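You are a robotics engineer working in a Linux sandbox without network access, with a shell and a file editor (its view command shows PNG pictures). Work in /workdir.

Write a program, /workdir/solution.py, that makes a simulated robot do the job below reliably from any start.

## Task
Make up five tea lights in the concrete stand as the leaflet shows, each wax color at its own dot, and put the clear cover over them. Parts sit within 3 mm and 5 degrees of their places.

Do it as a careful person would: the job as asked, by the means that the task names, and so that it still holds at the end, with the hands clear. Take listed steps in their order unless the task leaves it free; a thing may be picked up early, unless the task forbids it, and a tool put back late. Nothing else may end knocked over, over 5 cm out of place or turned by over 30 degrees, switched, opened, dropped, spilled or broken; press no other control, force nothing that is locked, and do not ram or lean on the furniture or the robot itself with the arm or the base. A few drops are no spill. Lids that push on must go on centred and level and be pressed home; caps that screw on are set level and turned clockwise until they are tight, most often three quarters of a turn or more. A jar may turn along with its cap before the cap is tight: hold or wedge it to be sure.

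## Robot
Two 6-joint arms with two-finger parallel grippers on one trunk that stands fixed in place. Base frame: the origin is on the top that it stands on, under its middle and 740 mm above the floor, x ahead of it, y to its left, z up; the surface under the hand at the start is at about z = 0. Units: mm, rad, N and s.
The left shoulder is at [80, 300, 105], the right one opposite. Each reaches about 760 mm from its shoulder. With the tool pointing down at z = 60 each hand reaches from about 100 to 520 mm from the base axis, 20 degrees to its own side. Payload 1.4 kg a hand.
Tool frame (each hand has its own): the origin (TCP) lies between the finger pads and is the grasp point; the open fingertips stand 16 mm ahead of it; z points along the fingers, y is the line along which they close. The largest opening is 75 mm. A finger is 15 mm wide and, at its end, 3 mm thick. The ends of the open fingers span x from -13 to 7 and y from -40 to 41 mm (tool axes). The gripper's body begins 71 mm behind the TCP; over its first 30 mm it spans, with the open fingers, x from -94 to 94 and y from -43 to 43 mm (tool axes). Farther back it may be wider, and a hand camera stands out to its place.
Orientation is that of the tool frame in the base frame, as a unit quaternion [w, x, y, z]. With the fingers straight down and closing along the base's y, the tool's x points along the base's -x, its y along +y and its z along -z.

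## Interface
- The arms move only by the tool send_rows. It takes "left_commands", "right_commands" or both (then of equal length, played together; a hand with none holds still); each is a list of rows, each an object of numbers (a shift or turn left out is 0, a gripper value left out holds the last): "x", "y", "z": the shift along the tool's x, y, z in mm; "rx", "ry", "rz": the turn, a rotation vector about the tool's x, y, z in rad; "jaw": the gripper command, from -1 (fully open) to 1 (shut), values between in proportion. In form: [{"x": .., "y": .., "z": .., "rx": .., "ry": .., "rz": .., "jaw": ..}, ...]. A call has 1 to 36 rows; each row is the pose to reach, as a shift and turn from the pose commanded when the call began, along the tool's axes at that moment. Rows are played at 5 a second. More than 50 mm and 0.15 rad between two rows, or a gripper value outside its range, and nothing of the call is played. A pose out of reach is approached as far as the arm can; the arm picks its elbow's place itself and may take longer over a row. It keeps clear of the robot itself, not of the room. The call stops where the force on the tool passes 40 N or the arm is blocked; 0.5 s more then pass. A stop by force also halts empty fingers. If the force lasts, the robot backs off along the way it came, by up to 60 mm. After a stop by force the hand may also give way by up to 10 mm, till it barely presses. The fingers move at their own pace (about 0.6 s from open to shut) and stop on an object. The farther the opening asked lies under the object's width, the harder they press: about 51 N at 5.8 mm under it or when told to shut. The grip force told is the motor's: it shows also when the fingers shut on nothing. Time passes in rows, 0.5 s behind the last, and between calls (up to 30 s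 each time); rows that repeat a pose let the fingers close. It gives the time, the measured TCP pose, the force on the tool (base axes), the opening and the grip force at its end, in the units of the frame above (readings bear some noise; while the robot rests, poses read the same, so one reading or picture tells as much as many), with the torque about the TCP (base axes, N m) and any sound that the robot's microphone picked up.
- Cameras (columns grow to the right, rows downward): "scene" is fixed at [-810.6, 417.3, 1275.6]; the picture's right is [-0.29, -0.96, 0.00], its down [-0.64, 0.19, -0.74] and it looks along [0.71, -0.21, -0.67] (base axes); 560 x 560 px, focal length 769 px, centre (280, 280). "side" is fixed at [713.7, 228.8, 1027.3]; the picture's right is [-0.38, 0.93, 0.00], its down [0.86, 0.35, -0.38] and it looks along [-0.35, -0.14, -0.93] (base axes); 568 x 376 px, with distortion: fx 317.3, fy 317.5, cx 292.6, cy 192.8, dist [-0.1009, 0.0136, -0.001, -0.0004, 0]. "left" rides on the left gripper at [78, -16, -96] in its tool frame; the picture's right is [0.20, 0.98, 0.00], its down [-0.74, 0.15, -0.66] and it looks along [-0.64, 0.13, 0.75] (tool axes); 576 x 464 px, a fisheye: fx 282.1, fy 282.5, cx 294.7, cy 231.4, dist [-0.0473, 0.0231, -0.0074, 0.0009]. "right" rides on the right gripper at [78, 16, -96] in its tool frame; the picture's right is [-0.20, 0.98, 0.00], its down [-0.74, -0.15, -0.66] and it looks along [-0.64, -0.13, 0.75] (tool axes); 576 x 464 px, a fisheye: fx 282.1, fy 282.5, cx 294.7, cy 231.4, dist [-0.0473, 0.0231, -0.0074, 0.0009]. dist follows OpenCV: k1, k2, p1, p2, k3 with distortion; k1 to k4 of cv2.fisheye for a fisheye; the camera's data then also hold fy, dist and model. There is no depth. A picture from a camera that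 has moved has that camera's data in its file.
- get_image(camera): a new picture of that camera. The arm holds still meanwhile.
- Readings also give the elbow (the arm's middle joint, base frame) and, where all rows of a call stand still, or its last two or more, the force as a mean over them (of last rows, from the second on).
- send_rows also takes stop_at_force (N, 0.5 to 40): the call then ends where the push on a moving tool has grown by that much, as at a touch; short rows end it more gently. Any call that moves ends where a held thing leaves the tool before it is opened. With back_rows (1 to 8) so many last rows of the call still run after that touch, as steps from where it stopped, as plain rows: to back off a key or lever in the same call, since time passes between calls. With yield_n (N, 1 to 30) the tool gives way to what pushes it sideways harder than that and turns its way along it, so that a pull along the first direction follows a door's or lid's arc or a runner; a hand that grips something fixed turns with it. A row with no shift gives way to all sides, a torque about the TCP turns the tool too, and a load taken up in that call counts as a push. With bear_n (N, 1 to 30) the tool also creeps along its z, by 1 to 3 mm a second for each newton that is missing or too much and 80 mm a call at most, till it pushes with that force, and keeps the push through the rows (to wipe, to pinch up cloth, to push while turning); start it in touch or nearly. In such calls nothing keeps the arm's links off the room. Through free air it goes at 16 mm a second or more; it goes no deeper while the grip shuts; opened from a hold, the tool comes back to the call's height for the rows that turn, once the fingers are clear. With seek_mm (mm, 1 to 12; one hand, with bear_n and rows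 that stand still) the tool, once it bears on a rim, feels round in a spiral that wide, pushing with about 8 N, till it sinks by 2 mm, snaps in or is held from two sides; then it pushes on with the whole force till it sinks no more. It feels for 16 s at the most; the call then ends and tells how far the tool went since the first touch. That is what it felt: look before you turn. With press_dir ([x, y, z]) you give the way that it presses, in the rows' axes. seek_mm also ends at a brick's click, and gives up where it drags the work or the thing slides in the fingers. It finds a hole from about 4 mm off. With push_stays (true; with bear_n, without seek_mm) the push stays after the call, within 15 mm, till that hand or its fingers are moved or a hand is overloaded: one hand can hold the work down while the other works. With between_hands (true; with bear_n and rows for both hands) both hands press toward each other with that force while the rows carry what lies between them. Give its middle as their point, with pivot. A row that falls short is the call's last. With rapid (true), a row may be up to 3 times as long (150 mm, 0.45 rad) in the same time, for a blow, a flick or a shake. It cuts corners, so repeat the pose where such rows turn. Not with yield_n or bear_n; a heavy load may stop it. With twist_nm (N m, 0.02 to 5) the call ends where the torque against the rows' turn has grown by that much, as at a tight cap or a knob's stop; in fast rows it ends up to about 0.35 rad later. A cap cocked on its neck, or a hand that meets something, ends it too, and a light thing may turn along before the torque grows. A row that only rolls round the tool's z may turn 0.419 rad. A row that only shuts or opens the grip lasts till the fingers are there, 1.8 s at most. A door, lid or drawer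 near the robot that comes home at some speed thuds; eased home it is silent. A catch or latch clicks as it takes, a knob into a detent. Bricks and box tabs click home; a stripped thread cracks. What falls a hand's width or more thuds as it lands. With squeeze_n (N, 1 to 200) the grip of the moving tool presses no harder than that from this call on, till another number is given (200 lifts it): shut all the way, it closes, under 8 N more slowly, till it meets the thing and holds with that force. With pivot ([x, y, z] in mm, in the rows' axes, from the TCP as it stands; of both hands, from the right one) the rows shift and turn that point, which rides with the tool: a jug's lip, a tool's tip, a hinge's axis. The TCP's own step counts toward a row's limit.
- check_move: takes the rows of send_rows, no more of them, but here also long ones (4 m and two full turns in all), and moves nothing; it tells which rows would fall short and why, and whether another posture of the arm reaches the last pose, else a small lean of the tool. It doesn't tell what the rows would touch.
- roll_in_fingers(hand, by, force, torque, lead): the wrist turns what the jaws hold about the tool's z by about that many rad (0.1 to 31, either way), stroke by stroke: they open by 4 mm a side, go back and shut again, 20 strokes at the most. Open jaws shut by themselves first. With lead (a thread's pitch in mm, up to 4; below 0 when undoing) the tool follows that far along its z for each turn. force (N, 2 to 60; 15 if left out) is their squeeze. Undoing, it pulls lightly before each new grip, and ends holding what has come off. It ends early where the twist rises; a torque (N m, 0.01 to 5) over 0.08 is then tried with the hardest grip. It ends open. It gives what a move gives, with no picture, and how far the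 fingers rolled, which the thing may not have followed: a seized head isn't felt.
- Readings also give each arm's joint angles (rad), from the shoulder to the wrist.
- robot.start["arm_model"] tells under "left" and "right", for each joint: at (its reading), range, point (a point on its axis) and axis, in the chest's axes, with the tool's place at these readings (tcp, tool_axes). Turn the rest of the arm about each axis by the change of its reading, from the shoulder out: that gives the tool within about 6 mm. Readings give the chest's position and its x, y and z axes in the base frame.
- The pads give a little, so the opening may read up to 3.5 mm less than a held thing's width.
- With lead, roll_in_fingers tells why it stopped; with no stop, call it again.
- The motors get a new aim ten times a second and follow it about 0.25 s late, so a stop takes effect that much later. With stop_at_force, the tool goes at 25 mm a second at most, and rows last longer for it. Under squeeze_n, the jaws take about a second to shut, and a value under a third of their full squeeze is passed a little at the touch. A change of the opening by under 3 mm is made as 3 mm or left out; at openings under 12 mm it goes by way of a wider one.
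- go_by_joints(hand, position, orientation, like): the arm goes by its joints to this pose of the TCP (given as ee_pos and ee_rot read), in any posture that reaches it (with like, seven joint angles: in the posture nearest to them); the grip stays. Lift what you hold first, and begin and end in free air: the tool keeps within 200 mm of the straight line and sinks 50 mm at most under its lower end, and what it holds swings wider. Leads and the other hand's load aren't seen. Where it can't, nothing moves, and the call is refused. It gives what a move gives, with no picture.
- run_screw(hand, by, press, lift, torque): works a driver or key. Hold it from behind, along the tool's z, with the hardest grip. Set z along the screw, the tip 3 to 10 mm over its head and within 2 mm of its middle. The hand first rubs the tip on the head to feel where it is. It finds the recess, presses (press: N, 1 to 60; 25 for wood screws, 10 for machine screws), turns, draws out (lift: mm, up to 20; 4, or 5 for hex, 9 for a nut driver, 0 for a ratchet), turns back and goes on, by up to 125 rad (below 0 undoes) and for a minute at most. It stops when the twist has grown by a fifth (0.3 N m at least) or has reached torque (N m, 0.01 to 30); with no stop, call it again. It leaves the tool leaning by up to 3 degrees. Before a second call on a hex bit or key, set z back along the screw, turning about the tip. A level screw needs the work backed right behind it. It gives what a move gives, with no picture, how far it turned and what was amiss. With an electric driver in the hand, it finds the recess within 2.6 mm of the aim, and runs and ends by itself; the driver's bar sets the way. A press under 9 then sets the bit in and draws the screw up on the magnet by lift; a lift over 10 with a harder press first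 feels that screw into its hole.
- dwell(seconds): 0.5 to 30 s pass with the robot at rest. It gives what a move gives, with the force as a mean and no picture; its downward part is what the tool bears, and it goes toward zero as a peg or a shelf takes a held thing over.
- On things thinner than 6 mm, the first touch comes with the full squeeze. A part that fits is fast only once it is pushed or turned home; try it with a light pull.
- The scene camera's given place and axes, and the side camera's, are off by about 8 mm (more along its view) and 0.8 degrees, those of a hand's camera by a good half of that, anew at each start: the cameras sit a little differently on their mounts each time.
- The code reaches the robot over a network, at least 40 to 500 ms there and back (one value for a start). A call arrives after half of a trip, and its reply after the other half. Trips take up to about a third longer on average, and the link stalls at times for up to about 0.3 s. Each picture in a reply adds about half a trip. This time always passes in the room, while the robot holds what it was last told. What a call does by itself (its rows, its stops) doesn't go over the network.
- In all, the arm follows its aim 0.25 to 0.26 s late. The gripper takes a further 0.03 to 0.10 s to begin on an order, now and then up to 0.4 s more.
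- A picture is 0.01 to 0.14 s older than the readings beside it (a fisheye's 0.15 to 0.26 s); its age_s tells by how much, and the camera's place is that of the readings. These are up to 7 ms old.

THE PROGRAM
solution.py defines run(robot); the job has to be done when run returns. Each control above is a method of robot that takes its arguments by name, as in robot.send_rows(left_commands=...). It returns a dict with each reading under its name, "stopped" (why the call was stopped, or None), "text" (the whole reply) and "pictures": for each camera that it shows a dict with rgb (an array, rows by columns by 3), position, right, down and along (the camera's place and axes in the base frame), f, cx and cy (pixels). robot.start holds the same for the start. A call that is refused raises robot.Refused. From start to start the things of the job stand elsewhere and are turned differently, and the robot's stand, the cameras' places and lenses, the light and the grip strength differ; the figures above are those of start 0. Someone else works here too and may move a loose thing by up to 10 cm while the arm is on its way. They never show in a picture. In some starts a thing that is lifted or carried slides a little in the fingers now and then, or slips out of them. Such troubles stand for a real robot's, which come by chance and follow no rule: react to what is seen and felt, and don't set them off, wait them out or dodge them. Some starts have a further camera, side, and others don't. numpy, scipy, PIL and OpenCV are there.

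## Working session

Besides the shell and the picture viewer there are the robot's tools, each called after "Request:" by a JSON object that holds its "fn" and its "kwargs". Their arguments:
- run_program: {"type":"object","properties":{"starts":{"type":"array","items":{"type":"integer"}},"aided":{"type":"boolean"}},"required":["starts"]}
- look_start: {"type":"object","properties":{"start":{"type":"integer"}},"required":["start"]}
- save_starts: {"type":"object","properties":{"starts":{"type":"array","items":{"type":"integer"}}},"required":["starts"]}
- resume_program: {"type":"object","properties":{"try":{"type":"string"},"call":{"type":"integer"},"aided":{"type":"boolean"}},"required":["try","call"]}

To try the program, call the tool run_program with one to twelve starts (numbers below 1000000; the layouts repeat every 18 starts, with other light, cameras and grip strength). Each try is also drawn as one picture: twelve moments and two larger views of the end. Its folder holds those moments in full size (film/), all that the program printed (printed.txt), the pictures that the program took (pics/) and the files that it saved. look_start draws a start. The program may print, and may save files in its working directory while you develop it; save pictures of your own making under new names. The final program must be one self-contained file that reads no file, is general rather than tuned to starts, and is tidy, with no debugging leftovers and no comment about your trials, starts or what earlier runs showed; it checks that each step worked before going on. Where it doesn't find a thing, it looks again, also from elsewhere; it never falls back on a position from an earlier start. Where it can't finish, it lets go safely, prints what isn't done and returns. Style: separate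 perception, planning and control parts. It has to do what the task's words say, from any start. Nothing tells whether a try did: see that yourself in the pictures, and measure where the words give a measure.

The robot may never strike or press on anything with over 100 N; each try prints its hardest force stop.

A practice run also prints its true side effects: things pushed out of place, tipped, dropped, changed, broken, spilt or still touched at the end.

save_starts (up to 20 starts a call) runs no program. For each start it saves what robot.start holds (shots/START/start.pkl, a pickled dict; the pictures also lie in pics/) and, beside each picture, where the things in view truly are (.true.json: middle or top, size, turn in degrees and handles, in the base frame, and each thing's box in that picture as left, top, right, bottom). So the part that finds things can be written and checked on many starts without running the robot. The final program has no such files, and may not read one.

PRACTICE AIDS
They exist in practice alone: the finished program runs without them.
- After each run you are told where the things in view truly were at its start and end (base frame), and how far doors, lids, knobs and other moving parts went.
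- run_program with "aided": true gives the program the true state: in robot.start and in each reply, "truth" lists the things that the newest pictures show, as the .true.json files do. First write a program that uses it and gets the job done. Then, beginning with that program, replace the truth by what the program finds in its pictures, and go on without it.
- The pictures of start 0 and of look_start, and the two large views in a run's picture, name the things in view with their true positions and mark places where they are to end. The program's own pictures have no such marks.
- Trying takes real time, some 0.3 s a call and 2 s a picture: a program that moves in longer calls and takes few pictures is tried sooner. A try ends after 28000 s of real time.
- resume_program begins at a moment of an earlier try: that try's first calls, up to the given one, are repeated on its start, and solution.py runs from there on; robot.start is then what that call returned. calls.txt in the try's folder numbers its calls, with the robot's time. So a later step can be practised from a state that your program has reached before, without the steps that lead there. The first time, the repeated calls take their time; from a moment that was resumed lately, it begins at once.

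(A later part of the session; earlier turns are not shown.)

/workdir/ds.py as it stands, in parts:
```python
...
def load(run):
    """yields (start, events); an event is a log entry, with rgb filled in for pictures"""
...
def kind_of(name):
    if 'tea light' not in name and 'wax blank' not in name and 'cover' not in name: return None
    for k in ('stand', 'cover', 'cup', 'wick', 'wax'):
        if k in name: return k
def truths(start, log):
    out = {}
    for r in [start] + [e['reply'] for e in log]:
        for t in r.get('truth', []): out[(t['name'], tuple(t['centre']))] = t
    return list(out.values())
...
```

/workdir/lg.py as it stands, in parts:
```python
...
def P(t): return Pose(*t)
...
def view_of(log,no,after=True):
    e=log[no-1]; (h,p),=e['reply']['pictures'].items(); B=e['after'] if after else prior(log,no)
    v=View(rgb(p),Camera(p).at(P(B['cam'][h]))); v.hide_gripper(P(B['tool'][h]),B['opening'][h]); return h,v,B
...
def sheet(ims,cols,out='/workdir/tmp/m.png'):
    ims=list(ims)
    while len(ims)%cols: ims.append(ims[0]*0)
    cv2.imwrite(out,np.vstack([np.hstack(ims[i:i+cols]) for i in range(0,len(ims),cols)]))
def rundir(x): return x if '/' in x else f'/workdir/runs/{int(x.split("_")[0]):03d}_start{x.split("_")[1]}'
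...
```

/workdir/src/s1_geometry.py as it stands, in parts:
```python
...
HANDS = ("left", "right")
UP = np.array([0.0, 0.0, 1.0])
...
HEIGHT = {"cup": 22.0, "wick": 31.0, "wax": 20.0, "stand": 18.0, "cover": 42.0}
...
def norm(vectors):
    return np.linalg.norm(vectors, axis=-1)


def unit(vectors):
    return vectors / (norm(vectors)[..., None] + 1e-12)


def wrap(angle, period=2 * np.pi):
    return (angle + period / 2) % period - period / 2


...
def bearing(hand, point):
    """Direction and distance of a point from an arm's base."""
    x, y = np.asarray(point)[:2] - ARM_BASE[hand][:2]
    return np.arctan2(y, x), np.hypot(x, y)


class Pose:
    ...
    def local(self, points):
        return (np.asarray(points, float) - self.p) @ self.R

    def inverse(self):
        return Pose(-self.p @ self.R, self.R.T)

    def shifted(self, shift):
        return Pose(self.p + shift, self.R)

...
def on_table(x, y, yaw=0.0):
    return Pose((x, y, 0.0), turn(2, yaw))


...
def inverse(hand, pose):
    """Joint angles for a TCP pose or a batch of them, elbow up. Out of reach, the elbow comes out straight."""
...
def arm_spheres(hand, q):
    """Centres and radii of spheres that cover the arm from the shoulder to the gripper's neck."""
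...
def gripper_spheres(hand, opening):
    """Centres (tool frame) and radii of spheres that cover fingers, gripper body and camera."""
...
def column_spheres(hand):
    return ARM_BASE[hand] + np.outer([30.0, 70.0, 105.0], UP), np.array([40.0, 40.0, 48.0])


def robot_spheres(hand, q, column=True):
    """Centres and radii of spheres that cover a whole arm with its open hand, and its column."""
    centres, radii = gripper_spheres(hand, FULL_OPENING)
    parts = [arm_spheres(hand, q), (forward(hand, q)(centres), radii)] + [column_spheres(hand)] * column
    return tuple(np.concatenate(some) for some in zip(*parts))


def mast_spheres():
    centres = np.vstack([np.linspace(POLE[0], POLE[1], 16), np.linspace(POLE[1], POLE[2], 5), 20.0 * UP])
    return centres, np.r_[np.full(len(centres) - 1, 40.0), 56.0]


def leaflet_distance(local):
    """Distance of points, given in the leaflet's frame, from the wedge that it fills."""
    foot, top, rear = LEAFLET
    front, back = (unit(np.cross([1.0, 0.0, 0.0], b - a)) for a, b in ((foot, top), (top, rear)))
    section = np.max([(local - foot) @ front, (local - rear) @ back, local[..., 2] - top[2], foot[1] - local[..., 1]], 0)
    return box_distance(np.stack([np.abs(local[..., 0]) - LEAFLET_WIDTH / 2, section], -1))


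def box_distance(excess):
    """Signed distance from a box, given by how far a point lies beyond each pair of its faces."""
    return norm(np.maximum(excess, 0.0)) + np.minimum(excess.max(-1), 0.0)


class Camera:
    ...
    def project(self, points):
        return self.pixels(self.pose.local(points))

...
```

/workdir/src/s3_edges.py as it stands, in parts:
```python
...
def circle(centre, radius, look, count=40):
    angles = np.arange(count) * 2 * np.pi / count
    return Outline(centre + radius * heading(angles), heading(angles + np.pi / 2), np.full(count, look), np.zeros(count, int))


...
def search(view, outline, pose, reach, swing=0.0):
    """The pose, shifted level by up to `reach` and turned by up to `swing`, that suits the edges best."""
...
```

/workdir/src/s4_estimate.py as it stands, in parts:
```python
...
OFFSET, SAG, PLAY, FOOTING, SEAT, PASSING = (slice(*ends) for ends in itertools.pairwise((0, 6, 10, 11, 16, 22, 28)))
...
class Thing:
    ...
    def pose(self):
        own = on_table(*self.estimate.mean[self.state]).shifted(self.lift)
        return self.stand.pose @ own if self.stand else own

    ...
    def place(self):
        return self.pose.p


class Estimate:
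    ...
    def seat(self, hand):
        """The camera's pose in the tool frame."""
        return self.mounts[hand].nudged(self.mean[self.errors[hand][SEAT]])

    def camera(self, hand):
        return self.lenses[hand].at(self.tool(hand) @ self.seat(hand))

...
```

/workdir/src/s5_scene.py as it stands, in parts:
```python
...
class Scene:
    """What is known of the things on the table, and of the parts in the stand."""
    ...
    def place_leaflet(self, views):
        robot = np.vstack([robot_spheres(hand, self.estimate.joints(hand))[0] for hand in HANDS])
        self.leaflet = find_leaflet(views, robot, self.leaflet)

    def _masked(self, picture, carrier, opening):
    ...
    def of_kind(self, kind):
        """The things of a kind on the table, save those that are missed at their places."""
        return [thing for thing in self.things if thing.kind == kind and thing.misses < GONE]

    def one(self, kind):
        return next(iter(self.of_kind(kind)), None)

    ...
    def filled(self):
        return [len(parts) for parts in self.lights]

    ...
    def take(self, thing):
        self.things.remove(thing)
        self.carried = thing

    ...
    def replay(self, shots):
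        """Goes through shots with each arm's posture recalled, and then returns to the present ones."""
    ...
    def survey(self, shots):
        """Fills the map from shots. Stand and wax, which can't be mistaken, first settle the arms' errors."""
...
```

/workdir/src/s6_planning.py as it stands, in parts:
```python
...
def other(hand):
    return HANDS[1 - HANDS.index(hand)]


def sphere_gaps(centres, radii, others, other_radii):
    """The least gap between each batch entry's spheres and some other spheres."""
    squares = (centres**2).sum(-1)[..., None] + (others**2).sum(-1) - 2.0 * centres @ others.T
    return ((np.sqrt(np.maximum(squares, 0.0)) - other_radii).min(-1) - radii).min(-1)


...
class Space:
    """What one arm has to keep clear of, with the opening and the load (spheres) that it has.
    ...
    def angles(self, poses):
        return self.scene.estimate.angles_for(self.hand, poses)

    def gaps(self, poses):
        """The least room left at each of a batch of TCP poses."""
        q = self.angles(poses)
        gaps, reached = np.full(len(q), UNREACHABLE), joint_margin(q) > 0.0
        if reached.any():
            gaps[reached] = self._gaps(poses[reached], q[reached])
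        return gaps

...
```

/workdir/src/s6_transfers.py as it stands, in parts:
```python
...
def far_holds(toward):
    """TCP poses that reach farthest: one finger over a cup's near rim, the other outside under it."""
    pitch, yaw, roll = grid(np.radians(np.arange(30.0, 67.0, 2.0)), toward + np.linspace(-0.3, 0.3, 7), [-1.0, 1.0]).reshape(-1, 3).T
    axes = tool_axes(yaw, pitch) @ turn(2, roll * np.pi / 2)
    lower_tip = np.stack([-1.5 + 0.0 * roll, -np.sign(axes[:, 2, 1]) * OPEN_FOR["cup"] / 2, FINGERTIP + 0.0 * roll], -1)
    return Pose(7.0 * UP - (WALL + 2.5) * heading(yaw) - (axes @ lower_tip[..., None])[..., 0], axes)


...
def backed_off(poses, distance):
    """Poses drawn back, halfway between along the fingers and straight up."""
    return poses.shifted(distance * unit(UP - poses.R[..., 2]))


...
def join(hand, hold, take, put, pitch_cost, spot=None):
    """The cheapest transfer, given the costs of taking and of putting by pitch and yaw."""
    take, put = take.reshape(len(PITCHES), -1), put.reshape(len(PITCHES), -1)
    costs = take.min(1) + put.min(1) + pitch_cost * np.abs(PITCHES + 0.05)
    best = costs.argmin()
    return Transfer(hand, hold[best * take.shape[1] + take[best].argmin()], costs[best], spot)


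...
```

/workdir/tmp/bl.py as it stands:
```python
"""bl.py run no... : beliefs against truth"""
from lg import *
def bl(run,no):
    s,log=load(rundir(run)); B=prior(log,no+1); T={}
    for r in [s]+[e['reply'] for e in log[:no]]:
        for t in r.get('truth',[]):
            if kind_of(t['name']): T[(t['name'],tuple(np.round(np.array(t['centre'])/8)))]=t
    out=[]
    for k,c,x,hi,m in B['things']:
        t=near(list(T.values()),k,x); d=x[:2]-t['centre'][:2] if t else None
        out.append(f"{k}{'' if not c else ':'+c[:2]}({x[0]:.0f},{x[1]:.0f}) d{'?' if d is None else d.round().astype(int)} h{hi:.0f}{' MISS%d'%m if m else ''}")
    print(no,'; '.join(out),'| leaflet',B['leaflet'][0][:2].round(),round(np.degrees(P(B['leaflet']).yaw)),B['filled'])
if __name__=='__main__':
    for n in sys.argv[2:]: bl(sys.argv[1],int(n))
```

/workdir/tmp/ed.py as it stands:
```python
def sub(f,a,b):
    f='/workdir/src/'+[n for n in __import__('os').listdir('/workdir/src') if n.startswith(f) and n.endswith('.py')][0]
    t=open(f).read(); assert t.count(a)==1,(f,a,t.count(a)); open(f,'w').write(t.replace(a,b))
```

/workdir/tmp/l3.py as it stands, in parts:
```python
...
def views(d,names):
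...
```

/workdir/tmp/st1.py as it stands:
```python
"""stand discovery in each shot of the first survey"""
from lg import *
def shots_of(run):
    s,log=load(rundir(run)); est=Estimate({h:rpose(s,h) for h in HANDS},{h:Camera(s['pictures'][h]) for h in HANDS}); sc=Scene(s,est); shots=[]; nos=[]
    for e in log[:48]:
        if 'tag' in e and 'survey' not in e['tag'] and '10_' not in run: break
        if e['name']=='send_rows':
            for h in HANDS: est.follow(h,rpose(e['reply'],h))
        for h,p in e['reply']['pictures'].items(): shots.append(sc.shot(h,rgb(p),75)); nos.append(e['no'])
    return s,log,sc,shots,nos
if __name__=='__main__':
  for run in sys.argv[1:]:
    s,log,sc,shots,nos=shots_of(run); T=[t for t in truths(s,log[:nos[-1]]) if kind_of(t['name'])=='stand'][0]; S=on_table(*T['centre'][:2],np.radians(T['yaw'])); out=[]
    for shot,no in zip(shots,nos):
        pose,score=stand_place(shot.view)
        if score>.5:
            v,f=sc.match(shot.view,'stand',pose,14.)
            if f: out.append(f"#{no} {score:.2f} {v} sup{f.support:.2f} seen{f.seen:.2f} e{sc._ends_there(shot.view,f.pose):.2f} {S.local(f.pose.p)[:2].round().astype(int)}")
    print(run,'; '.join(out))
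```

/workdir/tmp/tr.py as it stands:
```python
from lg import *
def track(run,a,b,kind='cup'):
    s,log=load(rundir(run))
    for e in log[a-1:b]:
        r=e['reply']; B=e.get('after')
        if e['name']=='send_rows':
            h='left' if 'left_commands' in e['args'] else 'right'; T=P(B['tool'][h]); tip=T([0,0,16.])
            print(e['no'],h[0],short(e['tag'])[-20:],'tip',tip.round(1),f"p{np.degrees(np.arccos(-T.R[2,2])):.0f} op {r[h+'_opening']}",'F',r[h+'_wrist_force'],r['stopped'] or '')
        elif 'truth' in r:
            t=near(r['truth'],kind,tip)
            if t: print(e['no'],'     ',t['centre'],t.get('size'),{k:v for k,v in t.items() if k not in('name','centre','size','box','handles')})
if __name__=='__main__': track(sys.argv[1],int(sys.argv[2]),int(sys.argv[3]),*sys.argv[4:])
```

View /workdir/tmp/m.png

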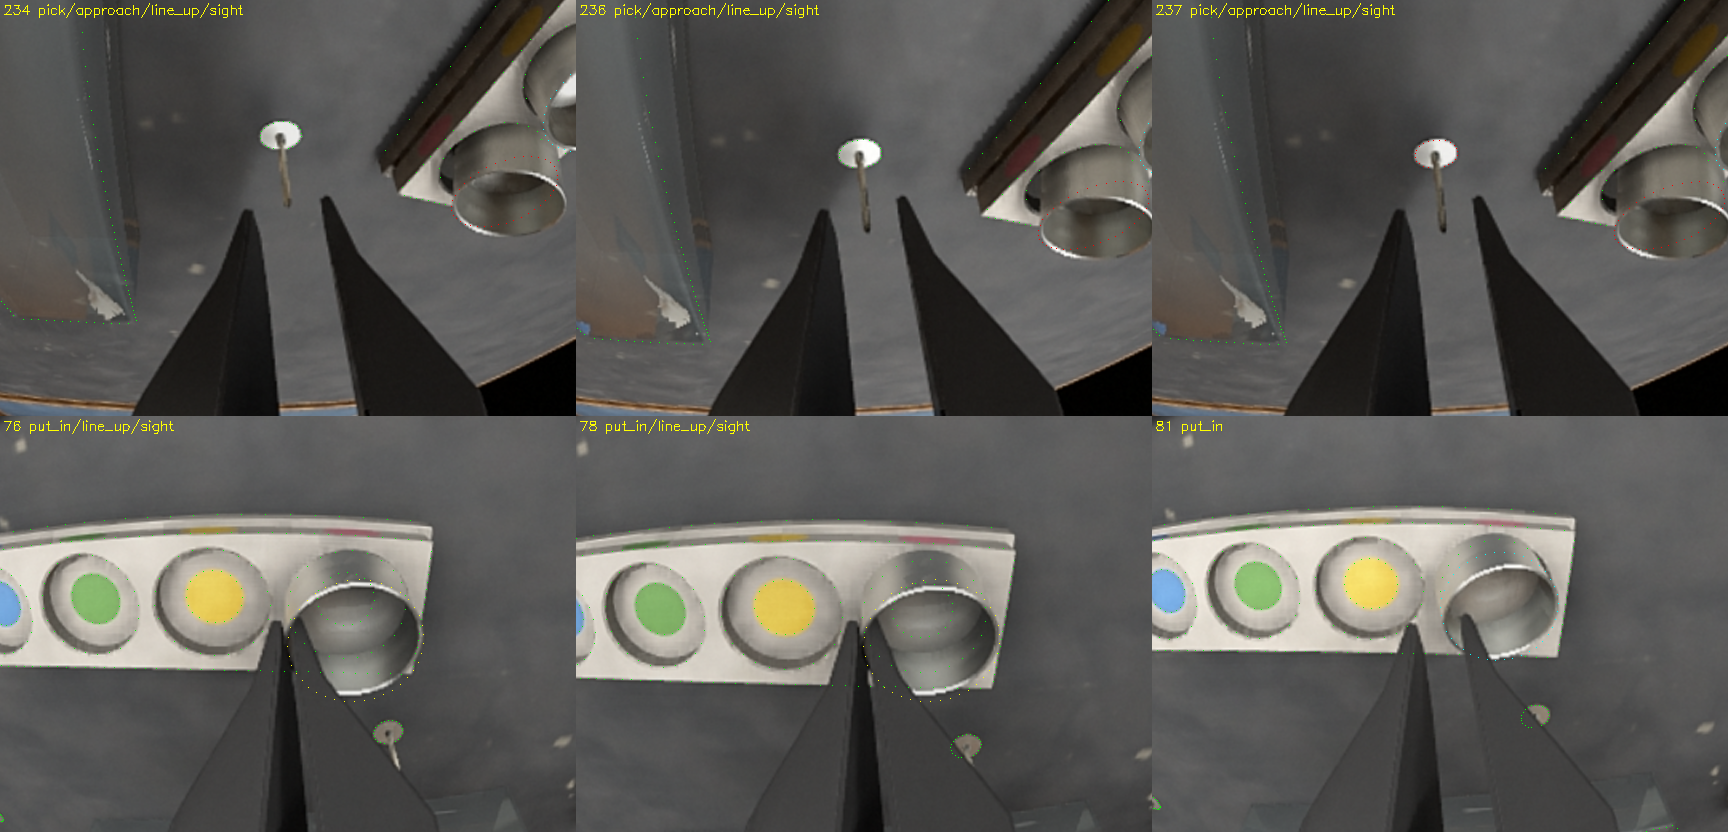

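```bash
cd /workdir; python3 lg.py 17_60 60 72; python3 tmp/tr.py 17_60 66 81; python3 lg.py 17_60 -Z 68 70 72 74 76 78
```

```text
60 r pick/approach/go 23 [-51.8 -37.4  90.1] tcp [406.7  74.4  66.5] p9 op 17.4 g 0.1 F [-0.3, 0.1, -0.1] 
61    PIC pick/approach/sight
62 r pick/approach/line_up/glide 13 [-2.1  1.  22.7] tcp [407.7  74.8  43.3] p9 op 17.4 g 0.1 F [-1.9, -1.8, -0.2] 
63    PIC pick/approach/line_up/sight
64 r pick/approach/line_up/glide 13 [-1.8 -0.4 13.9] tcp [406.6  73.8  27.7] p9 op 17.4 g 0.1 F [2.2, 1.4, 0.7] 
65    PIC pick/approach/line_up/sight
66 r pick/approach/line_up/glide 13 [ 0.3  0.3 -0.5] tcp [407.2  74.8  30.2] p9 op 17.4 g 0.0 F [-1.2, -1.8, -0.1] 
67    PIC pick/approach/line_up/sight
68 r pick/grasp/grip 6 [0. 0. 0.] tcp [407.8  75.   33.2] p9 op 2.7 g 7.3 F [-3.2, -2.6, 0.0] 
69    PIC pick/sight
70    PIC pick/sight
71 r pick/take_up/withdraw 8 [  8.5  -1.5 -55.5] tcp [406.3  74.7  83.1] p10 op 3.0 g 6.9 F [2.7, 1.6, 0.0] 
72    PIC pick/take_up
66 r proach/line_up/glide tip [406.4  77.1  14.4] p9 op 17.4 F [-1.2, -1.8, -0.1] 
67       [428.0, 78.0, 11.0] [41.0, 41.0, 22.0] {'yaw': -101.0, 'tilt': 0, 'foot_top_z': [0.0, 22.0]}
68 r pick/grasp/grip tip [407.1  77.4  17.4] p9 op 2.7 F [-3.2, -2.6, 0.0] 
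69       [428.0, 82.0, 14.0] [41.0, 41.0, 22.0] {'yaw': -97.0, 'tilt': 9, 'foot_top_z': [-1.0, 29.0]}
70       [428.0, 82.0, 14.0] [41.0, 41.0, 22.0] {'yaw': -97.0, 'tilt': 9, 'foot_top_z': [-1.0, 29.0]}
71 r ick/take_up/withdraw tip [405.9  77.5  67.4] p10 op 3.0 F [2.7, 1.6, 0.0] 
72       [426.0, 82.0, 63.0] [41.0, 41.0, 22.0] {'yaw': -97.0, 'tilt': 10, 'foot_top_z': [48.0, 79.0]}
73 r put_in/go tip [481.5 -34.9  59.9] p9 op 3.0 F [0.3, 0.2, 2.1] 
74       [502.0, -35.0, 56.0] [41.0, 41.0, 22.0] {'yaw': -109.0, 'tilt': 9, 'foot_top_z': [41.0, 71.0]}
75 r put_in/line_up/glide tip [483.4 -37.3  40.9] p9 op 3.0 F [-2.2, -1.1, -0.7] 
76       [504.0, -37.0, 37.0] [41.0, 41.0, 22.0] {'yaw': -109.0, 'tilt': 9, 'foot_top_z': [22.0, 52.0]}
77 r put_in/line_up/glide tip [483.8 -37.   31.3] p9 op 2.7 F [7.2, 3.1, 1.2] 
78       [505.0, -37.0, 28.0] [41.0, 41.0, 22.0] {'yaw': -109.0, 'tilt': 12, 'foot_top_z': [12.0, 44.0]}
79 r put_in/release/grip tip [483.3 -37.7  28.4] p9 op 12.9 F [1.7, 0.5, 0.4] 
80 r put_in/withdraw tip [484.3 -38.3  52.7] p9 op 12.9 F [-3.3, 0.0, -0.4] 
81       [504.0, -38.0, 26.0] [41.0, 41.0, 22.0] {'yaw': -112.0, 'tilt': 18, 'foot_top_z': [7.0, 46.0]}Traceback (most recent call last):
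  File "/workdir/lg.py", line 43, in <module>
    sheet([pic(log,n,*{'-p':(1.,None),'-z':(1.6,(120,70,480,330)),'-Z':(3.,(210,130,390,290))}[z]) for n in nos],min(3,len(nos)))
           ~~~^^^^^^^^^^^^^^^^^^^^^^^^^^^^^^^^^^^^^^^^^^^^^^^^^^^^^^^^^^^^^^^^^^^^^^^^^^^^^^^^^^^^
  File "/workdir/lg.py", line 24, in pic
    h,v,B=view_of(log,no); im=cv2.resize(v.raw[...,::-1],None,fx=sc,fy=sc,interpolation=cv2.INTER_CUBIC); eye=v.camera.pose.p
          ~~~~~~~^^^^^^^^
  File "/workdir/lg.py", line 21, in view_of
    e=log[no-1]; (h,p),=e['reply']['pictures'].items(); B=e['after'] if after else prior(log,no)
                 ^^^^^^
ValueError: not enough values to unpack (expected 1, got 0)
```

View /workdir/tmp/m.png

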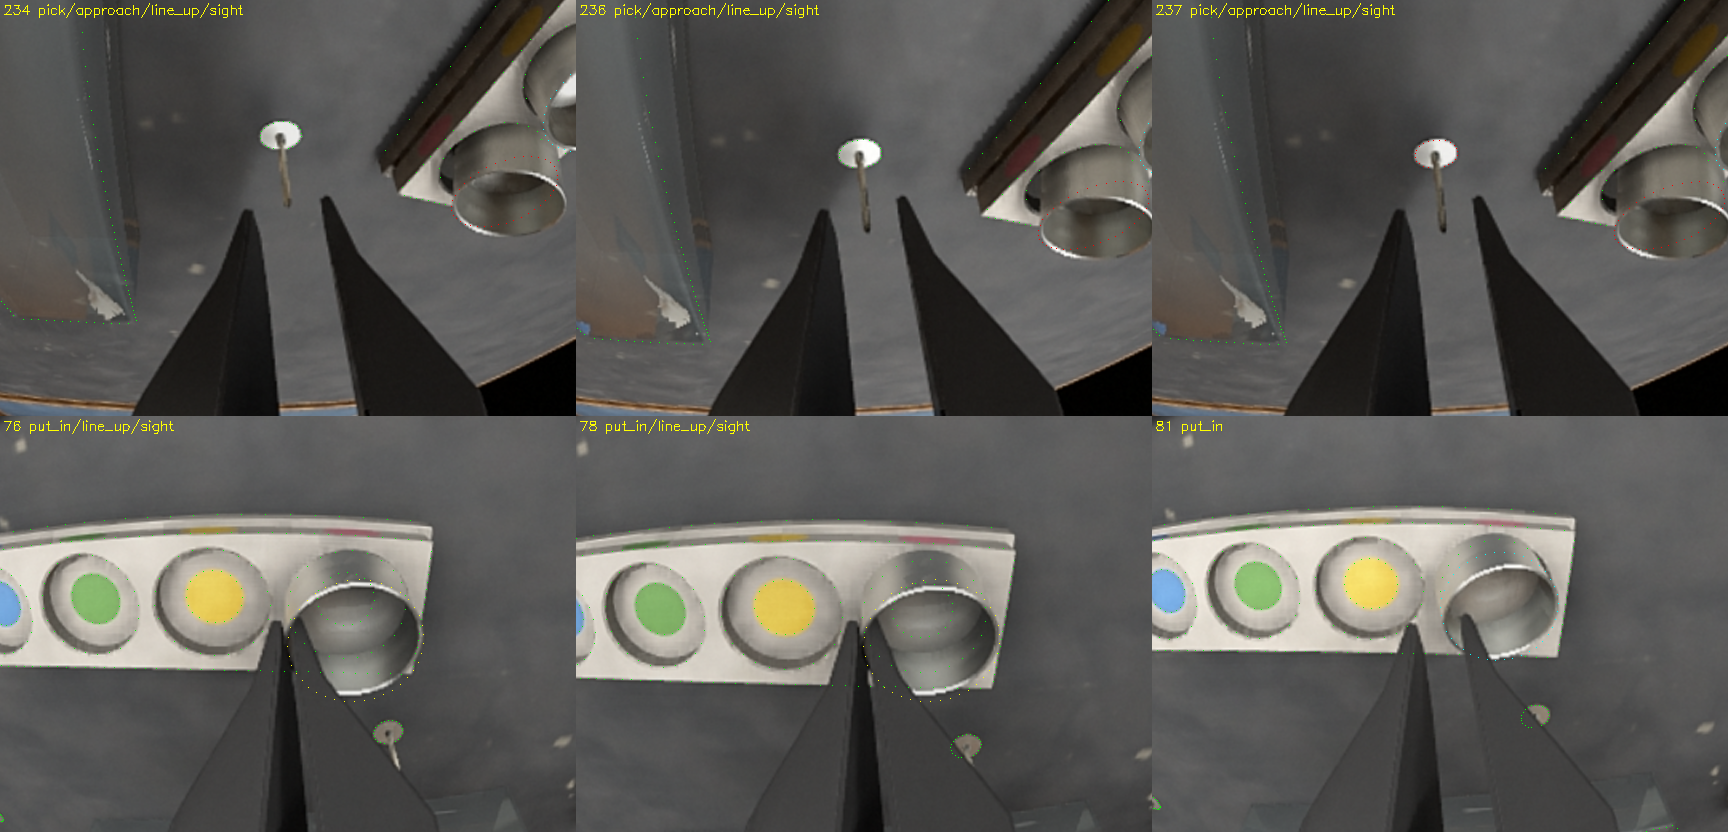

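```bash
cd /workdir
cat > tmp/ld2.py <<'EOF'
"""held parts: true tilt against fitted"""
from lg import *
def held_pics(run):
    s,log=load(run); seq=[]; 
    for e in log:
        B=e.get('after')
        if e['name']!='get_image' or not B: continue
        if B['load'] and B['load'][0]!='cover' and 'survey' not in e['tag']:
            (h,p),=e['reply']['pictures'].items(); foot=P(B['cam'][h])@P(B['load'][1]); k=B['load'][0]
            c=[t for t in e['reply'].get('truth',[]) if kind_of(t['name'])==k and norm(np.array(t['centre'])-foot(HEIGHT[k]/2*UP))<25]
            if 'take_up' in e['tag'] and seq: yield seq; seq=[]
            seq.append((log,e['no'],h,k,c[0] if c else None))
    if seq: yield seq
if __name__=='__main__':
  for run in sorted(glob.glob('/workdir/runs/017_*')):
    out=[]
    for seq in held_pics(run):
        k=seq[0][3]; t=[str(c['tilt']) if c else '?' for *_,c in seq]
        out.append(f"{k[:2]}{seq[0][1]}:{','.join(t)}") if any(x!='?' and int(x)>2 for x in t) else out.append(k[:2])
    print(run[-2:],' '.join(out))
EOF
python3 tmp/ld2.py
```

```text
54 cu cu57:2,2,2,2,3,0 cu cu cu130:41,41,2,1 cu148:1,1,1,3,2 cu168:2,2,2,2,2,2,4
55 cu132:8 cu134:9,8,8,8,9,4 cu156:5,4,4,4,4,0 cu cu200:1,1,3 cu218:3,3,3,3,3,4
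56 cu cu cu cu cu cu cu165:1,1,1,1,1,1,5,0 wi wi wi wi wi wa wa wa wa wa
57 cu cu cu80:3,3,3,3,3,1 cu cu cu wi wi wi wi wi wa wa wa wa wa wa
58 cu cu cu78:2,2,2,2,4,1 cu cu cu143:42,42,4,1 cu cu cu201:1,5,5,7,0 wi wi wi wi wi wa wa wa wa wa wa
59 cu cu cu cu93:3,2,2,2,3,2 cu cu wi wi wi wi wi wa wa wa wa wa
60 cu70:9 cu72:10,9,9,12,2 cu92:3,2,2,2,5,0 cu cu cu154:32,32,1,2 cu172:3,2,3,3,3,3,4 cu203:52,52,2,3 cu221:4,4,4,4
61 cu cu cu cu cu cu147:44,44,2,2 cu165:3,2,2,2,3,0 wi wi209:2,6,7,7,7,7,7,7,7,0 wi wi wi wa wa wa wa wa397:3,1,1,1,1
62 cu cu cu cu107:2,4,6,6,6,6,6,2 cu134:5,2
63 cu cu cu cu111:3,3,2,3,1 cu cu cu wi wi wi wi wi wa wa wa wa wa
64 cu cu59:3,3,3,5,1 cu80:2,2,1,3,3 cu103:3,4,4,5,5,1 cu cu145:3,2,2,2,4,1 cu172:2,1,1,1,3,0 wi wi wi wi wi wi wa wa wa wa wa
65 cu cu cu89:1,2,1,1,3,0 cu cu cu155:62,62,2,2 cu173:2,2,2,2,2,7,8 cu203:48,48,2,2 cu222:2,2,2,2,2,2,2,3,0 wi wi
```

```bash
cd /workdir; cat > tmp/cm1.py <<'EOF'
from lg import *
import re
D=pickle.load(open('/workdir/runs/019_start3/cm.pkl','rb')); res={}; why=Counter()
for h,m,A,B,n,text,qo in D:
    A,B=P(A),P(B); g=re.search(r'row (\d+): ([^;]*); short by ([\d.]+) mm and ([\d.]+)',text)
    if not g: why[m,text[:40]]+=1; continue
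    why[m,g[2],int(g[1])==n]+=1
    if int(g[1])!=n or 'meet' not in g[2]: continue
    T=B.shifted(unit(A.p-B.p)*float(g[3])); q=inverse(h,T)
    arm,ar=arm_spheres(h,q); gc,gr=gripper_spheres(h,75.); gc=T(gc); al,alr=np.vstack([arm,gc]),np.r_[ar,gr]
    comp=dict(col=sphere_gaps(gc,gr,*column_spheres(h)),colarm=sphere_gaps(arm[11:],ar[11:],*column_spheres(h)),own=sphere_gaps(gc,gr,arm[:8],ar[:8]),mast=sphere_gaps(al,alr,*mast_spheres()),oth=sphere_gaps(al,alr,*robot_spheres(other(h),qo)))
    k=min(comp,key=comp.get); res.setdefault((m,k),[]).append(comp[k])
for k,v in why.items(): print(k,v)
for k,v in sorted(res.items()): print(k,len(v),np.percentile(v,[0,10,50,90,97,100]).round())
EOF
python3 tmp/cm1.py
```

```text
('own', "the arm would meet the robot's body", True) 279
('mast', "the arm would meet the robot's body", True) 197
('other', "the arm can't take that pose from this posture", True) 70
('other', 'the arm is stretched', True) 48
('mast', 'joint 6 at its end (1 is at the shoulder)', True) 25
('other', 'joint 6 at its end (1 is at the shoulder)', False) 57
('other', 'joint 4 at its end (1 is at the shoulder)', True) 99
('mast', 'joint 6 at its end (1 is at the shoulder)', False) 41
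('own', 'joint 4 at its end (1 is at the shoulder)', True) 4
('mast', "the arm would meet the robot's body", False) 10
('other', 'every row is in reach') 3
('mast', 'joint 4, 6 at its end (1 is at the shoulder)', False) 1
('own', 'joint 6 at its end (1 is at the shoulder)', False) 5
('mast', 'col') 4 [ 8.  9. 13. 47. 56. 61.]
('mast', 'mast') 193 [-23. -16.  -8.   3.   4.   6.]
('own', 'col') 198 [-7.  8. 18. 24. 30. 56.]
('own', 'colarm') 19 [ 4.  4.  8. 30. 33. 35.]
('own', 'mast') 1 [17. 17. 17. 17. 17. 17.]
('own', 'own') 61 [-13. -10.   3.  14.  20.  32.]
```

```bash
cd /workdir; cat > tmp/ld3.py <<'EOF'
from ld2 import *
ims=[]
for run,no in [('17_54',57),('17_55',134),('17_55',156),('17_56',165),('17_57',80),('17_60',72),('17_61',165),('17_62',107),('17_64',103),('17_65',173),('17_63',111),('17_59',93)]:
    s,log=load(rundir(run)); h,v,B=view_of(log,no); T=v.camera.pose@P(B['load'][1]); c=v.camera.project(T(14*UP))
    im=cv2.resize(v.raw[...,::-1],None,fx=2.5,fy=2.5,interpolation=cv2.INTER_CUBIC)
    for z,r in((21.5,20.5),(0.5,19.5)):
        for q in v.camera.project(T(circle(z*UP,r,0).points)): cv2.circle(im,tuple(np.round((q+.5)*2.5-.5).astype(int)),1,(0,255,255),-1)
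    x,y=(c*2.5).astype(int); im=im[y-190:y+190,x-190:x+190].copy(); cv2.putText(im,f'{run}#{no}',(3,14),0,.5,(0,255,255)); ims.append(im)
sheet(ims,4)
EOF
cd tmp; python3 ld3.py
```

```text
(no output)
```

View /workdir/tmp/m.png

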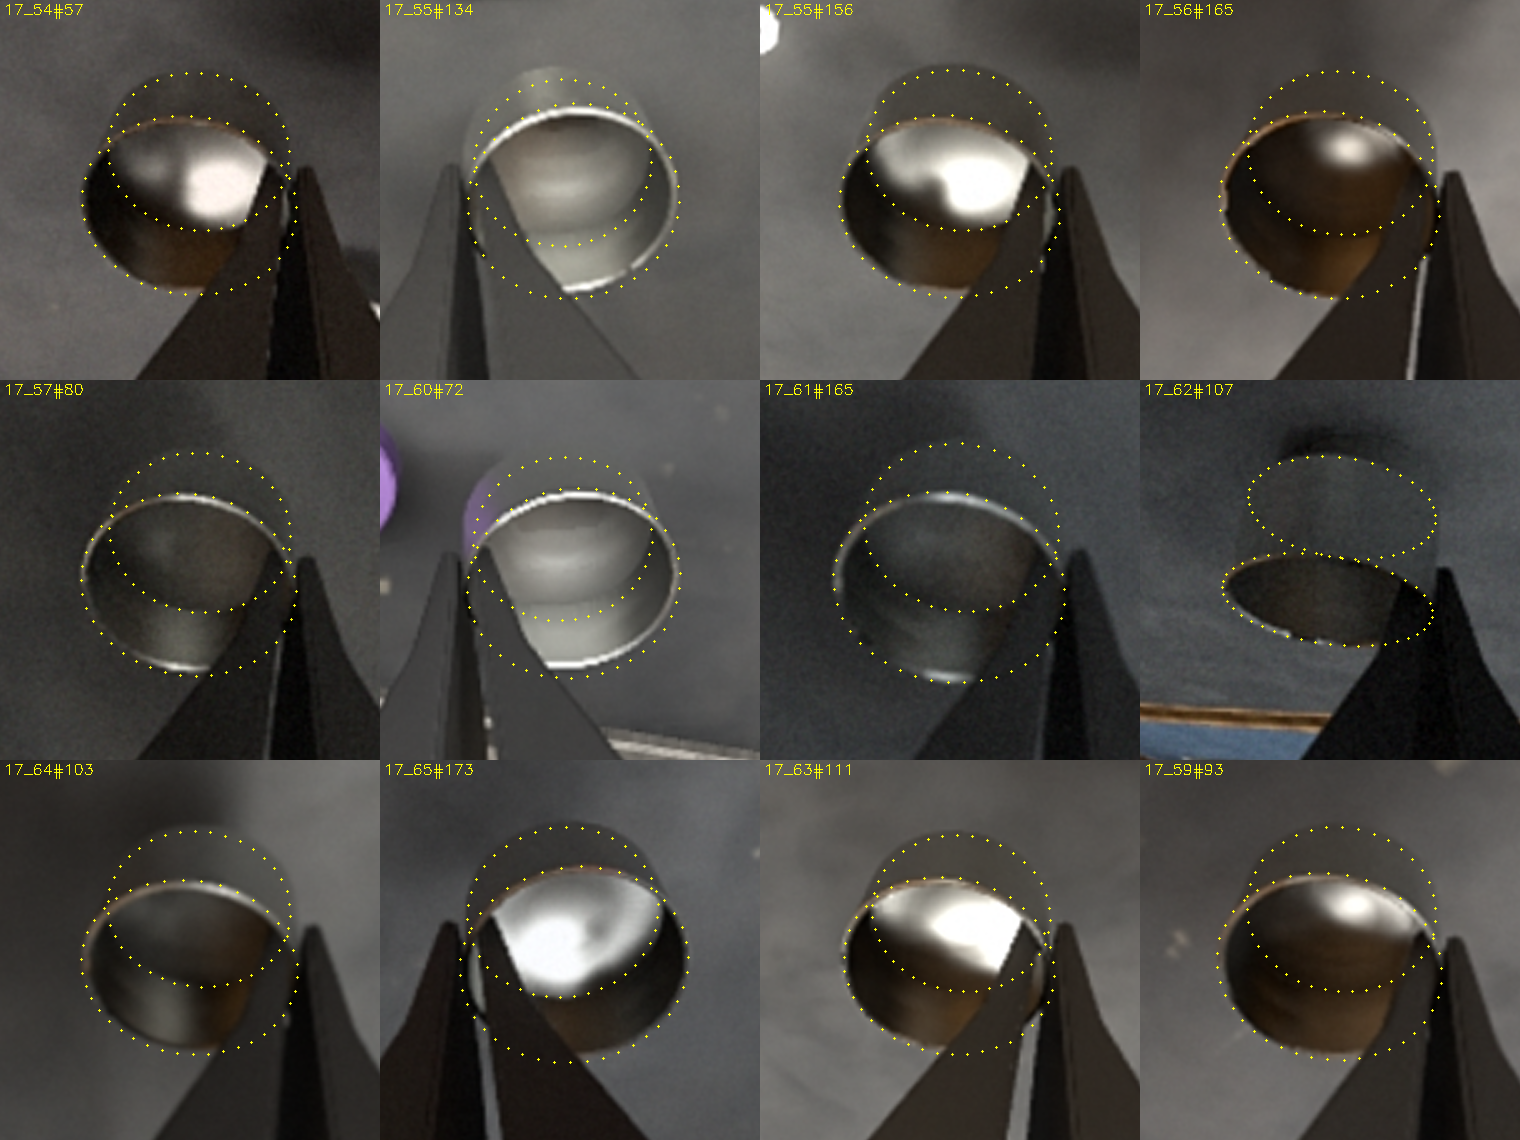

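```bash
cd /workdir; python3 tmp/tr.py 17_58 388 400 wax; python3 tmp/tr.py 17_58 447 456 wax; python3 tmp/tr.py 17_65 170 188; python3 tmp/tr.py 17_61 207 228 wick | grep -v tip;  python3 tmp/tr.py 17_62 105 122 | grep -v tip
```

```text
388 l proach/line_up/glide tip [171.2  72.1  12.8] p3 op 49.6 F [0.6, -0.1, -0.2] 
389       [175.0, 70.0, 10.0] [36.0, 36.0, 20.0] {'yaw': 122.0, 'tilt': 0, 'foot_top_z': [0.0, 20.0]}
390 l pick/grasp/grip tip [171.3  72.   12.6] p3 op 35.5 F [0.3, 0.1, -0.2] 
391       [175.0, 70.0, 10.0] [36.0, 36.0, 20.0] {'yaw': 122.0, 'tilt': 0, 'foot_top_z': [0.0, 20.0]}
392 l ick/take_up/withdraw tip [170.9  72.   63.5] p3 op 35.5 F [-0.2, -0.1, -1.3] 
393       [175.0, 70.0, 60.0] [36.0, 36.0, 20.0] {'yaw': 122.0, 'tilt': 0, 'foot_top_z': [51.0, 70.0]}
394 l put_in/go tip [219.9 100.3  66.4] p3 op 16.6 F [-2.8, 3.0, -1.7] stopped in row 8 (left hand): the held thing left the tool; the commanded pose is now the measured one
395 l recover/grip tip [220.2 100.2  66.4] p3 op 0.0 F [0.2, -0.5, -0.1] 
396 l /survey/hand/park/go tip [185.1 457.  152.1] p6 op 0.0 F [0.4, -1.2, -1.6] 
397 r find/survey/go tip [191.5 112.4 125.8] p16 op 74.9 F [-3.3, -12.0, -4.9] 
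398       [207.0, 88.0, 10.0] [36.0, 36.0, 20.0] {'yaw': 151.0, 'tilt': 0, 'foot_top_z': [0.0, 20.0]}
399 r find/survey/go tip [163.3  25.7 108.2] p6 op 74.9 F [0.3, 0.1, 1.6] 
400       [207.0, 88.0, 10.0] [36.0, 36.0, 20.0] {'yaw': 151.0, 'tilt': 0, 'foot_top_z': [0.0, 20.0]}
447 l proach/line_up/glide tip [ 171.6 -133.5   12.5] p3 op 49.9 F [1.4, -1.2, 0.0] 
448       [177.0, -133.0, 10.0] [36.0, 36.0, 20.0] {'yaw': -56.0, 'tilt': 0, 'foot_top_z': [0.0, 20.0]}
449 l pick/grasp/grip tip [ 171.6 -134.1   13.8] p3 op 35.2 F [1.3, -1.9, 1.0] 
450       [177.0, -133.0, 10.0] [36.0, 36.0, 20.0] {'yaw': -56.0, 'tilt': 0, 'foot_top_z': [0.0, 20.0]}
451 l ick/take_up/withdraw tip [ 170.9 -133.6   65.9] p3 op 19.5 F [-2.8, 8.1, -2.3] stopped in row 8 (left hand): the held thing left the tool; the commanded pose is now the measured one
452 l recover/grip tip [ 170.8 -133.5   66.2] p3 op 0.0 F [-4.6, 11.3, -3.5] 
453 l find/survey/go tip [ 105.9 -131.4  121.7] p15 op 74.9 F [1.1, -4.9, 1.1] 
454       [176.0, -131.0, 10.0] [36.0, 36.0, 20.0] {'yaw': -59.0, 'tilt': 0, 'foot_top_z': [0.0, 20.0]}
455 l find/survey/go tip [ 104.8 -131.5  123.3] p16 op 74.9 F [0.3, -1.4, 0.0] 
456       [176.0, -131.0, 10.0] [36.0, 36.0, 20.0] {'yaw': -59.0, 'tilt': 0, 'foot_top_z': [0.0, 20.0]}
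170 r pick/grasp/grip tip [142.1  62.6  13.1] p3 op 3.8 F [1.1, 0.5, 0.1] 
171       [130.0, 74.0, 12.0] [41.0, 41.0, 22.0] {'yaw': -172.0, 'tilt': 2, 'foot_top_z': [0.0, 23.0]}
172 r ick/take_up/withdraw tip [141.9  62.8  62.2] p3 op 3.6 F [-0.1, 0.0, -0.8] 
173       [130.0, 74.0, 60.0] [41.0, 41.0, 22.0] {'yaw': -172.0, 'tilt': 2, 'foot_top_z': [48.0, 73.0]}
174 r put_in/go tip [453.9 -48.5  52.9] p3 op 3.6 F [1.4, 1.8, 0.7] 
175       [445.0, -57.0, 52.0] [41.0, 41.0, 22.0] {'yaw': -100.0, 'tilt': 2, 'foot_top_z': [40.0, 64.0]}
176 r put_in/line_up/glide tip [454.1 -50.3  36. ] p3 op 3.6 F [3.4, 0.5, 0.3] 
177       [446.0, -59.0, 35.0] [41.0, 41.0, 22.0] {'yaw': -100.0, 'tilt': 2, 'foot_top_z': [23.0, 47.0]}
178 r put_in/line_up/glide tip [453.6 -49.8  36.4] p3 op 3.6 F [-1.5, -1.2, -0.5] 
179       [445.0, -58.0, 35.0] [41.0, 41.0, 22.0] {'yaw': -100.0, 'tilt': 2, 'foot_top_z': [23.0, 47.0]}
180 r put_in/line_up/glide tip [454.2 -49.6  37.5] p3 op 3.6 F [-1.3, -1.2, -0.9] 
181       [446.0, -58.0, 36.0] [41.0, 41.0, 22.0] {'yaw': -100.0, 'tilt': 2, 'foot_top_z': [24.0, 48.0]}
182 r put_in/line_up/glide tip [454.1 -49.4  26. ] p3 op 3.6 F [-0.7, -0.1, 0.7] 
183       [445.0, -57.0, 25.0] [41.0, 41.0, 22.0] {'yaw': -99.0, 'tilt': 7, 'foot_top_z': [11.0, 39.0]}
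184 r put_in/line_up/glide tip [454.  -48.5  26.7] p3 op 3.4 F [-1.6, -1.4, 0.2] 
185       [446.0, -58.0, 26.0] [41.0, 41.0, 22.0] {'yaw': -99.0, 'tilt': 8, 'foot_top_z': [11.0, 41.0]}
186 r put_in/release/grip tip [453.7 -48.4  26.8] p3 op 13.4 F [-2.2, -1.2, -0.9] 
187 r put_in/withdraw tip [454.  -47.7  52.5] p3 op 13.4 F [-1.9, -1.4, -0.3] 
188       [445.0, -57.0, 25.0] [41.0, 41.0, 22.0] {'yaw': -99.0, 'tilt': 12, 'foot_top_z': [8.0, 41.0]}Traceback (most recent call last):
  File "/workdir/tmp/tr.py", line 12, in <module>
    if __name__=='__main__': track(sys.argv[1],int(sys.argv[2]),int(sys.argv[3]),*sys.argv[4:])
                             ~~~~~^^^^^^^^^^^^^^^^^^^^^^^^^^^^^^^^^^^^^^^^^^^^^^^^^^^^^^^^^^^^^
  File "/workdir/tmp/tr.py", line 10, in track
    t=near(r['truth'],kind,tip)
                           ^^^
UnboundLocalError: cannot access local variable 'tip' where it is not associated with a value
Traceback (most recent call last):
  File "/workdir/tmp/tr.py", line 12, in <module>
    if __name__=='__main__': track(sys.argv[1],int(sys.argv[2]),int(sys.argv[3]),*sys.argv[4:])
                             ~~~~~^^^^^^^^^^^^^^^^^^^^^^^^^^^^^^^^^^^^^^^^^^^^^^^^^^^^^^^^^^^^^
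  File "/workdir/tmp/tr.py", line 10, in track
    t=near(r['truth'],kind,tip)
                           ^^^
UnboundLocalError: cannot access local variable 'tip' where it is not associated with a value
```

```bash
cd /workdir; cat > tmp/r3.py <<'EOF'
from st1 import *
s,log,sc,shots,nos=shots_of('17_54'); sc.survey(shots)
for th in sorted(sc.of_kind('cup'),key=lambda t:t.place[0])[:-1]: sc.take(th); sc.seat(sc.filled.index(0))
cup=sc.of_kind('cup')[0]; print(cup.place, sc.leaflet.p, np.degrees(sc.leaflet.yaw))
for h in HANDS:
    far=far_holds(bearing(h,cup.place)[0]); sp=Space(sc,h,17.,without=[cup],ahead=True); print(h,bearing(h,cup.place),sc.estimate.mean[sc.estimate.errors[h]][FOOTING])
    for d in (0,15,32):
        T=backed_off(far.shifted(cup.place),d); q=sp.angles(T); g=sp.gaps(T).reshape(19,7,2); print(d,g[10:].max(1).T.round(), q.reshape(19,7,2,6)[10:,3,0,2])
EOF
cd tmp; python3 r3.py
```

```text
[776.11 -54.64   0.  ] [ 334. -360.    0.] 179.33578987594768
left (np.float64(-0.4598299805632656), np.float64(799.1133449184576)) [ 6.09  1.21 -6.6   0.   -0.01]
0 [[-1000. -1000. -1000. -1000. -1000. -1000. -1000. -1000. -1000.]
 [-1000. -1000. -1000. -1000. -1000. -1000. -1000. -1000. -1000.]] [0.25 0.25 0.25 0.25 0.25 0.25 0.25 0.25 0.25]
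15 [[-1000. -1000. -1000. -1000. -1000. -1000. -1000.    17.    17.]
 [-1000. -1000. -1000. -1000. -1000. -1000. -1000.    17.    17.]] [0.25 0.25 0.25 0.25 0.25 0.25 0.25 0.25 0.25]
32 [[-1000. -1000. -1000. -1000. -1000. -1000.    32.    32.    31.]
 [-1000. -1000. -1000. -1000. -1000. -1000.    32.    32.    31.]] [0.25 0.25 0.25 0.25 0.25 0.25 0.25 0.43 0.59]
right (np.float64(0.33009017810844116), np.float64(756.9745084869498)) [-5.97 -1.38 -2.55  0.   -0.02]
0 [[-1000. -1000. -1000.    -5.    -3.    -2.    -1.     0.     1.]
 [-1000. -1000. -1000.    -6.    -4.    -3.    -3.    -2.    -2.]] [0.24 0.24 0.24 0.24 0.42 0.58 0.68 0.76 0.82]
15 [[-1000. -1000.    -6.    -2.    -1.     1.     1.     2.     3.]
 [-1000. -1000.    -6.    -4.    -2.    -2.    -1.    -1.    -1.]] [0.24 0.24 0.24 0.4  0.59 0.7  0.79 0.86 0.92]
32 [[-1000. -1000.    -2.     0.     2.     3.     3.     4.     5.]
 [-1000. -1000.    -3.    -2.    -1.    -0.     0.     1.     1.]] [0.24 0.24 0.32 0.58 0.71 0.8  0.88 0.95 1.01]
```

```bash
cd /workdir; cat >> tmp/r3.py <<'EOF'
T=far.shifted(cup.place)[14*14+3*2]; q=sp.angles(T); arm,ar=arm_spheres('right',q); print(q)
print(np.c_[arm,leaflet_distance(sc.leaflet.local(arm))-ar,arm[:,2]-ar].round())
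g=T(sp.centres); print((g[:,2]-sp.radii).min(), [round((box_distance(np.stack([norm(g[..., :2] - [x, y]) - radius, g[..., 2] - top], -1))-sp.radii).min()) for x,y,top,radius in sp.cylinders])
EOF
cd tmp; python3 r3.py | tail -16; cd ..; python3 - <<'EOF'
import pickle
L=pickle.load(open('layouts.pkl','rb'))
for n in range(18): print(n,{k:v for k,v in L[n].items() if k!='things'})
EOF
```

```text
[ 0.4   1.4   0.42  0.33  0.09 -1.54]
[[ 126. -272.  114.    5.   72.]
 [ 174. -252.  123.   28.   81.]
 [ 222. -232.  132.   50.   90.]
 [ 270. -212.  141.   72.   99.]
 [ 318. -191.  150.   95.  108.]
 [ 332. -186.  208.  129.  166.]
 [ 376. -167.  196.  139.  154.]
 [ 419. -149.  184.  150.  142.]
 [ 463. -131.  172.  160.  130.]
 [ 507. -112.  160.  171.  118.]
 [ 551.  -94.  148.  181.  106.]
 [ 637.  -57.  156.  232.  114.]
 [ 608.  -70.  108.  192.   68.]
 [ 644.  -59.   83.  204.   45.]]
4.7877663842317695 [282, 273, 205, 596, 430, 388, 385, 221, 95, 26, 286, 239, 192, 145]
0 {'leaflet': (np.float64(338.0), np.float64(-374.0), np.float64(-3.0931853071795867))}
1 {'leaflet': (np.float64(368.0), np.float64(-360.0), np.float64(-3.0631853071795865))}
2 {'leaflet': (np.float64(548.0), np.float64(-68.0), np.float64(-2.423185307179587))}
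3 {'leaflet': (np.float64(670.0), np.float64(214.0), np.float64(-1.6131853071795865))}
4 {'leaflet': (np.float64(606.0), np.float64(-58.0), np.float64(-2.293185307179587))}
5 {'leaflet': (np.float64(530.0), np.float64(-22.0), np.float64(-2.3631853071795863))}
6 {'leaflet': (np.float64(368.0), np.float64(-358.0), np.float64(3.13))}
7 {'leaflet': (np.float64(594.0), np.float64(-80.0), np.float64(-2.4031853071795863))}
8 {'leaflet': (np.float64(330.0), np.float64(-386.0), np.float64(3.12))}
9 {'leaflet': (np.float64(616.0), np.float64(-30.0), np.float64(-2.3531853071795865))}
10 {'leaflet': (np.float64(536.0), np.float64(-70.0), np.float64(-2.253185307179586))}
11 {'leaflet': (np.float64(426.0), np.float64(-356.0), np.float64(3.12))}
12 {'leaflet': (np.float64(562.0), np.float64(-40.0), np.float64(-2.373185307179586))}
13 {'leaflet': (np.float64(672.0), np.float64(214.0), np.float64(-1.5631853071795858))}
14 {'leaflet': (np.float64(670.0), np.float64(4.0), np.float64(-2.3931853071795857))}
15 {'leaflet': (np.float64(522.0), np.float64(-106.0), np.float64(-2.463185307179586))}
16 {'leaflet': (np.float64(678.0), np.float64(44.0), np.float64(-1.6431853071795859))}
17 {'leaflet': (np.float64(470.0), np.float64(-94.0), np.float64(-2.453185307179586))}
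```

```bash
cd /workdir; cat > tmp/lf1.py <<'EOF'
from st1 import *
import time
for run in sys.argv[1:]:
    s,log=load(rundir(run)); T=[t for t in truths(s,log) if t['name']=='leaflet']
    if not T: print(run,'no truth'); continue
    T=on_table(*T[0]['centre'][:2],np.radians(T[0]['yaw']))
    Scene.shot0=Scene.shot
    s,log,sc,shots,nos=shots_of(run); first=sc.leaflet; sc.survey(shots); views=[]
    for shot,no in zip(sc.replay(shots),nos):
        views.append(sc._masked(log[no-1]['reply']['pictures'][shot.hand],shot.hand,75.))
    st=sc.one('stand'); S=[t for t in truths(s,log[:50]) if kind_of(t['name'])=='stand'][0]; d=np.r_[st.place[:2]-S['centre'][:2],0]
    t=time.time(); sc.place_leaflet(views)
    f=lambda L,d:np.r_[T.local(L.p-d)[:2],np.degrees(wrap(L.yaw-T.yaw))].round()
    print(run,f(first,d),f(sc.leaflet,d),d[:2].round(),round(time.time()-t,1))
EOF
cd tmp; (python3 lf1.py 17_54 17_56 17_58 17_60 17_62 17_64 > a0.txt & python3 lf1.py 17_57 17_59 17_61 17_63 17_65 > a1.txt; wait); cat a0.txt a1.txt
```

```text
17_54 [-2.  5. -3.] [-10.  11.  -2.] [-3.  5.] 1.2
17_56 no truth
17_58 [-1032.    59.     3.] [-1028.    52.     5.] [-3. -1.] 1.1
17_60 no truth
17_62 no truth
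17_64 no truth
17_57 no truth
17_59 [ 2. 20. -1.] [-5. 10. -2.] [-3.  1.] 1.0
17_61 no truth
17_63 no truth
17_65 [7. 2. 2.] [-1.  6. -1.] [-5. -3.] 1.2
```

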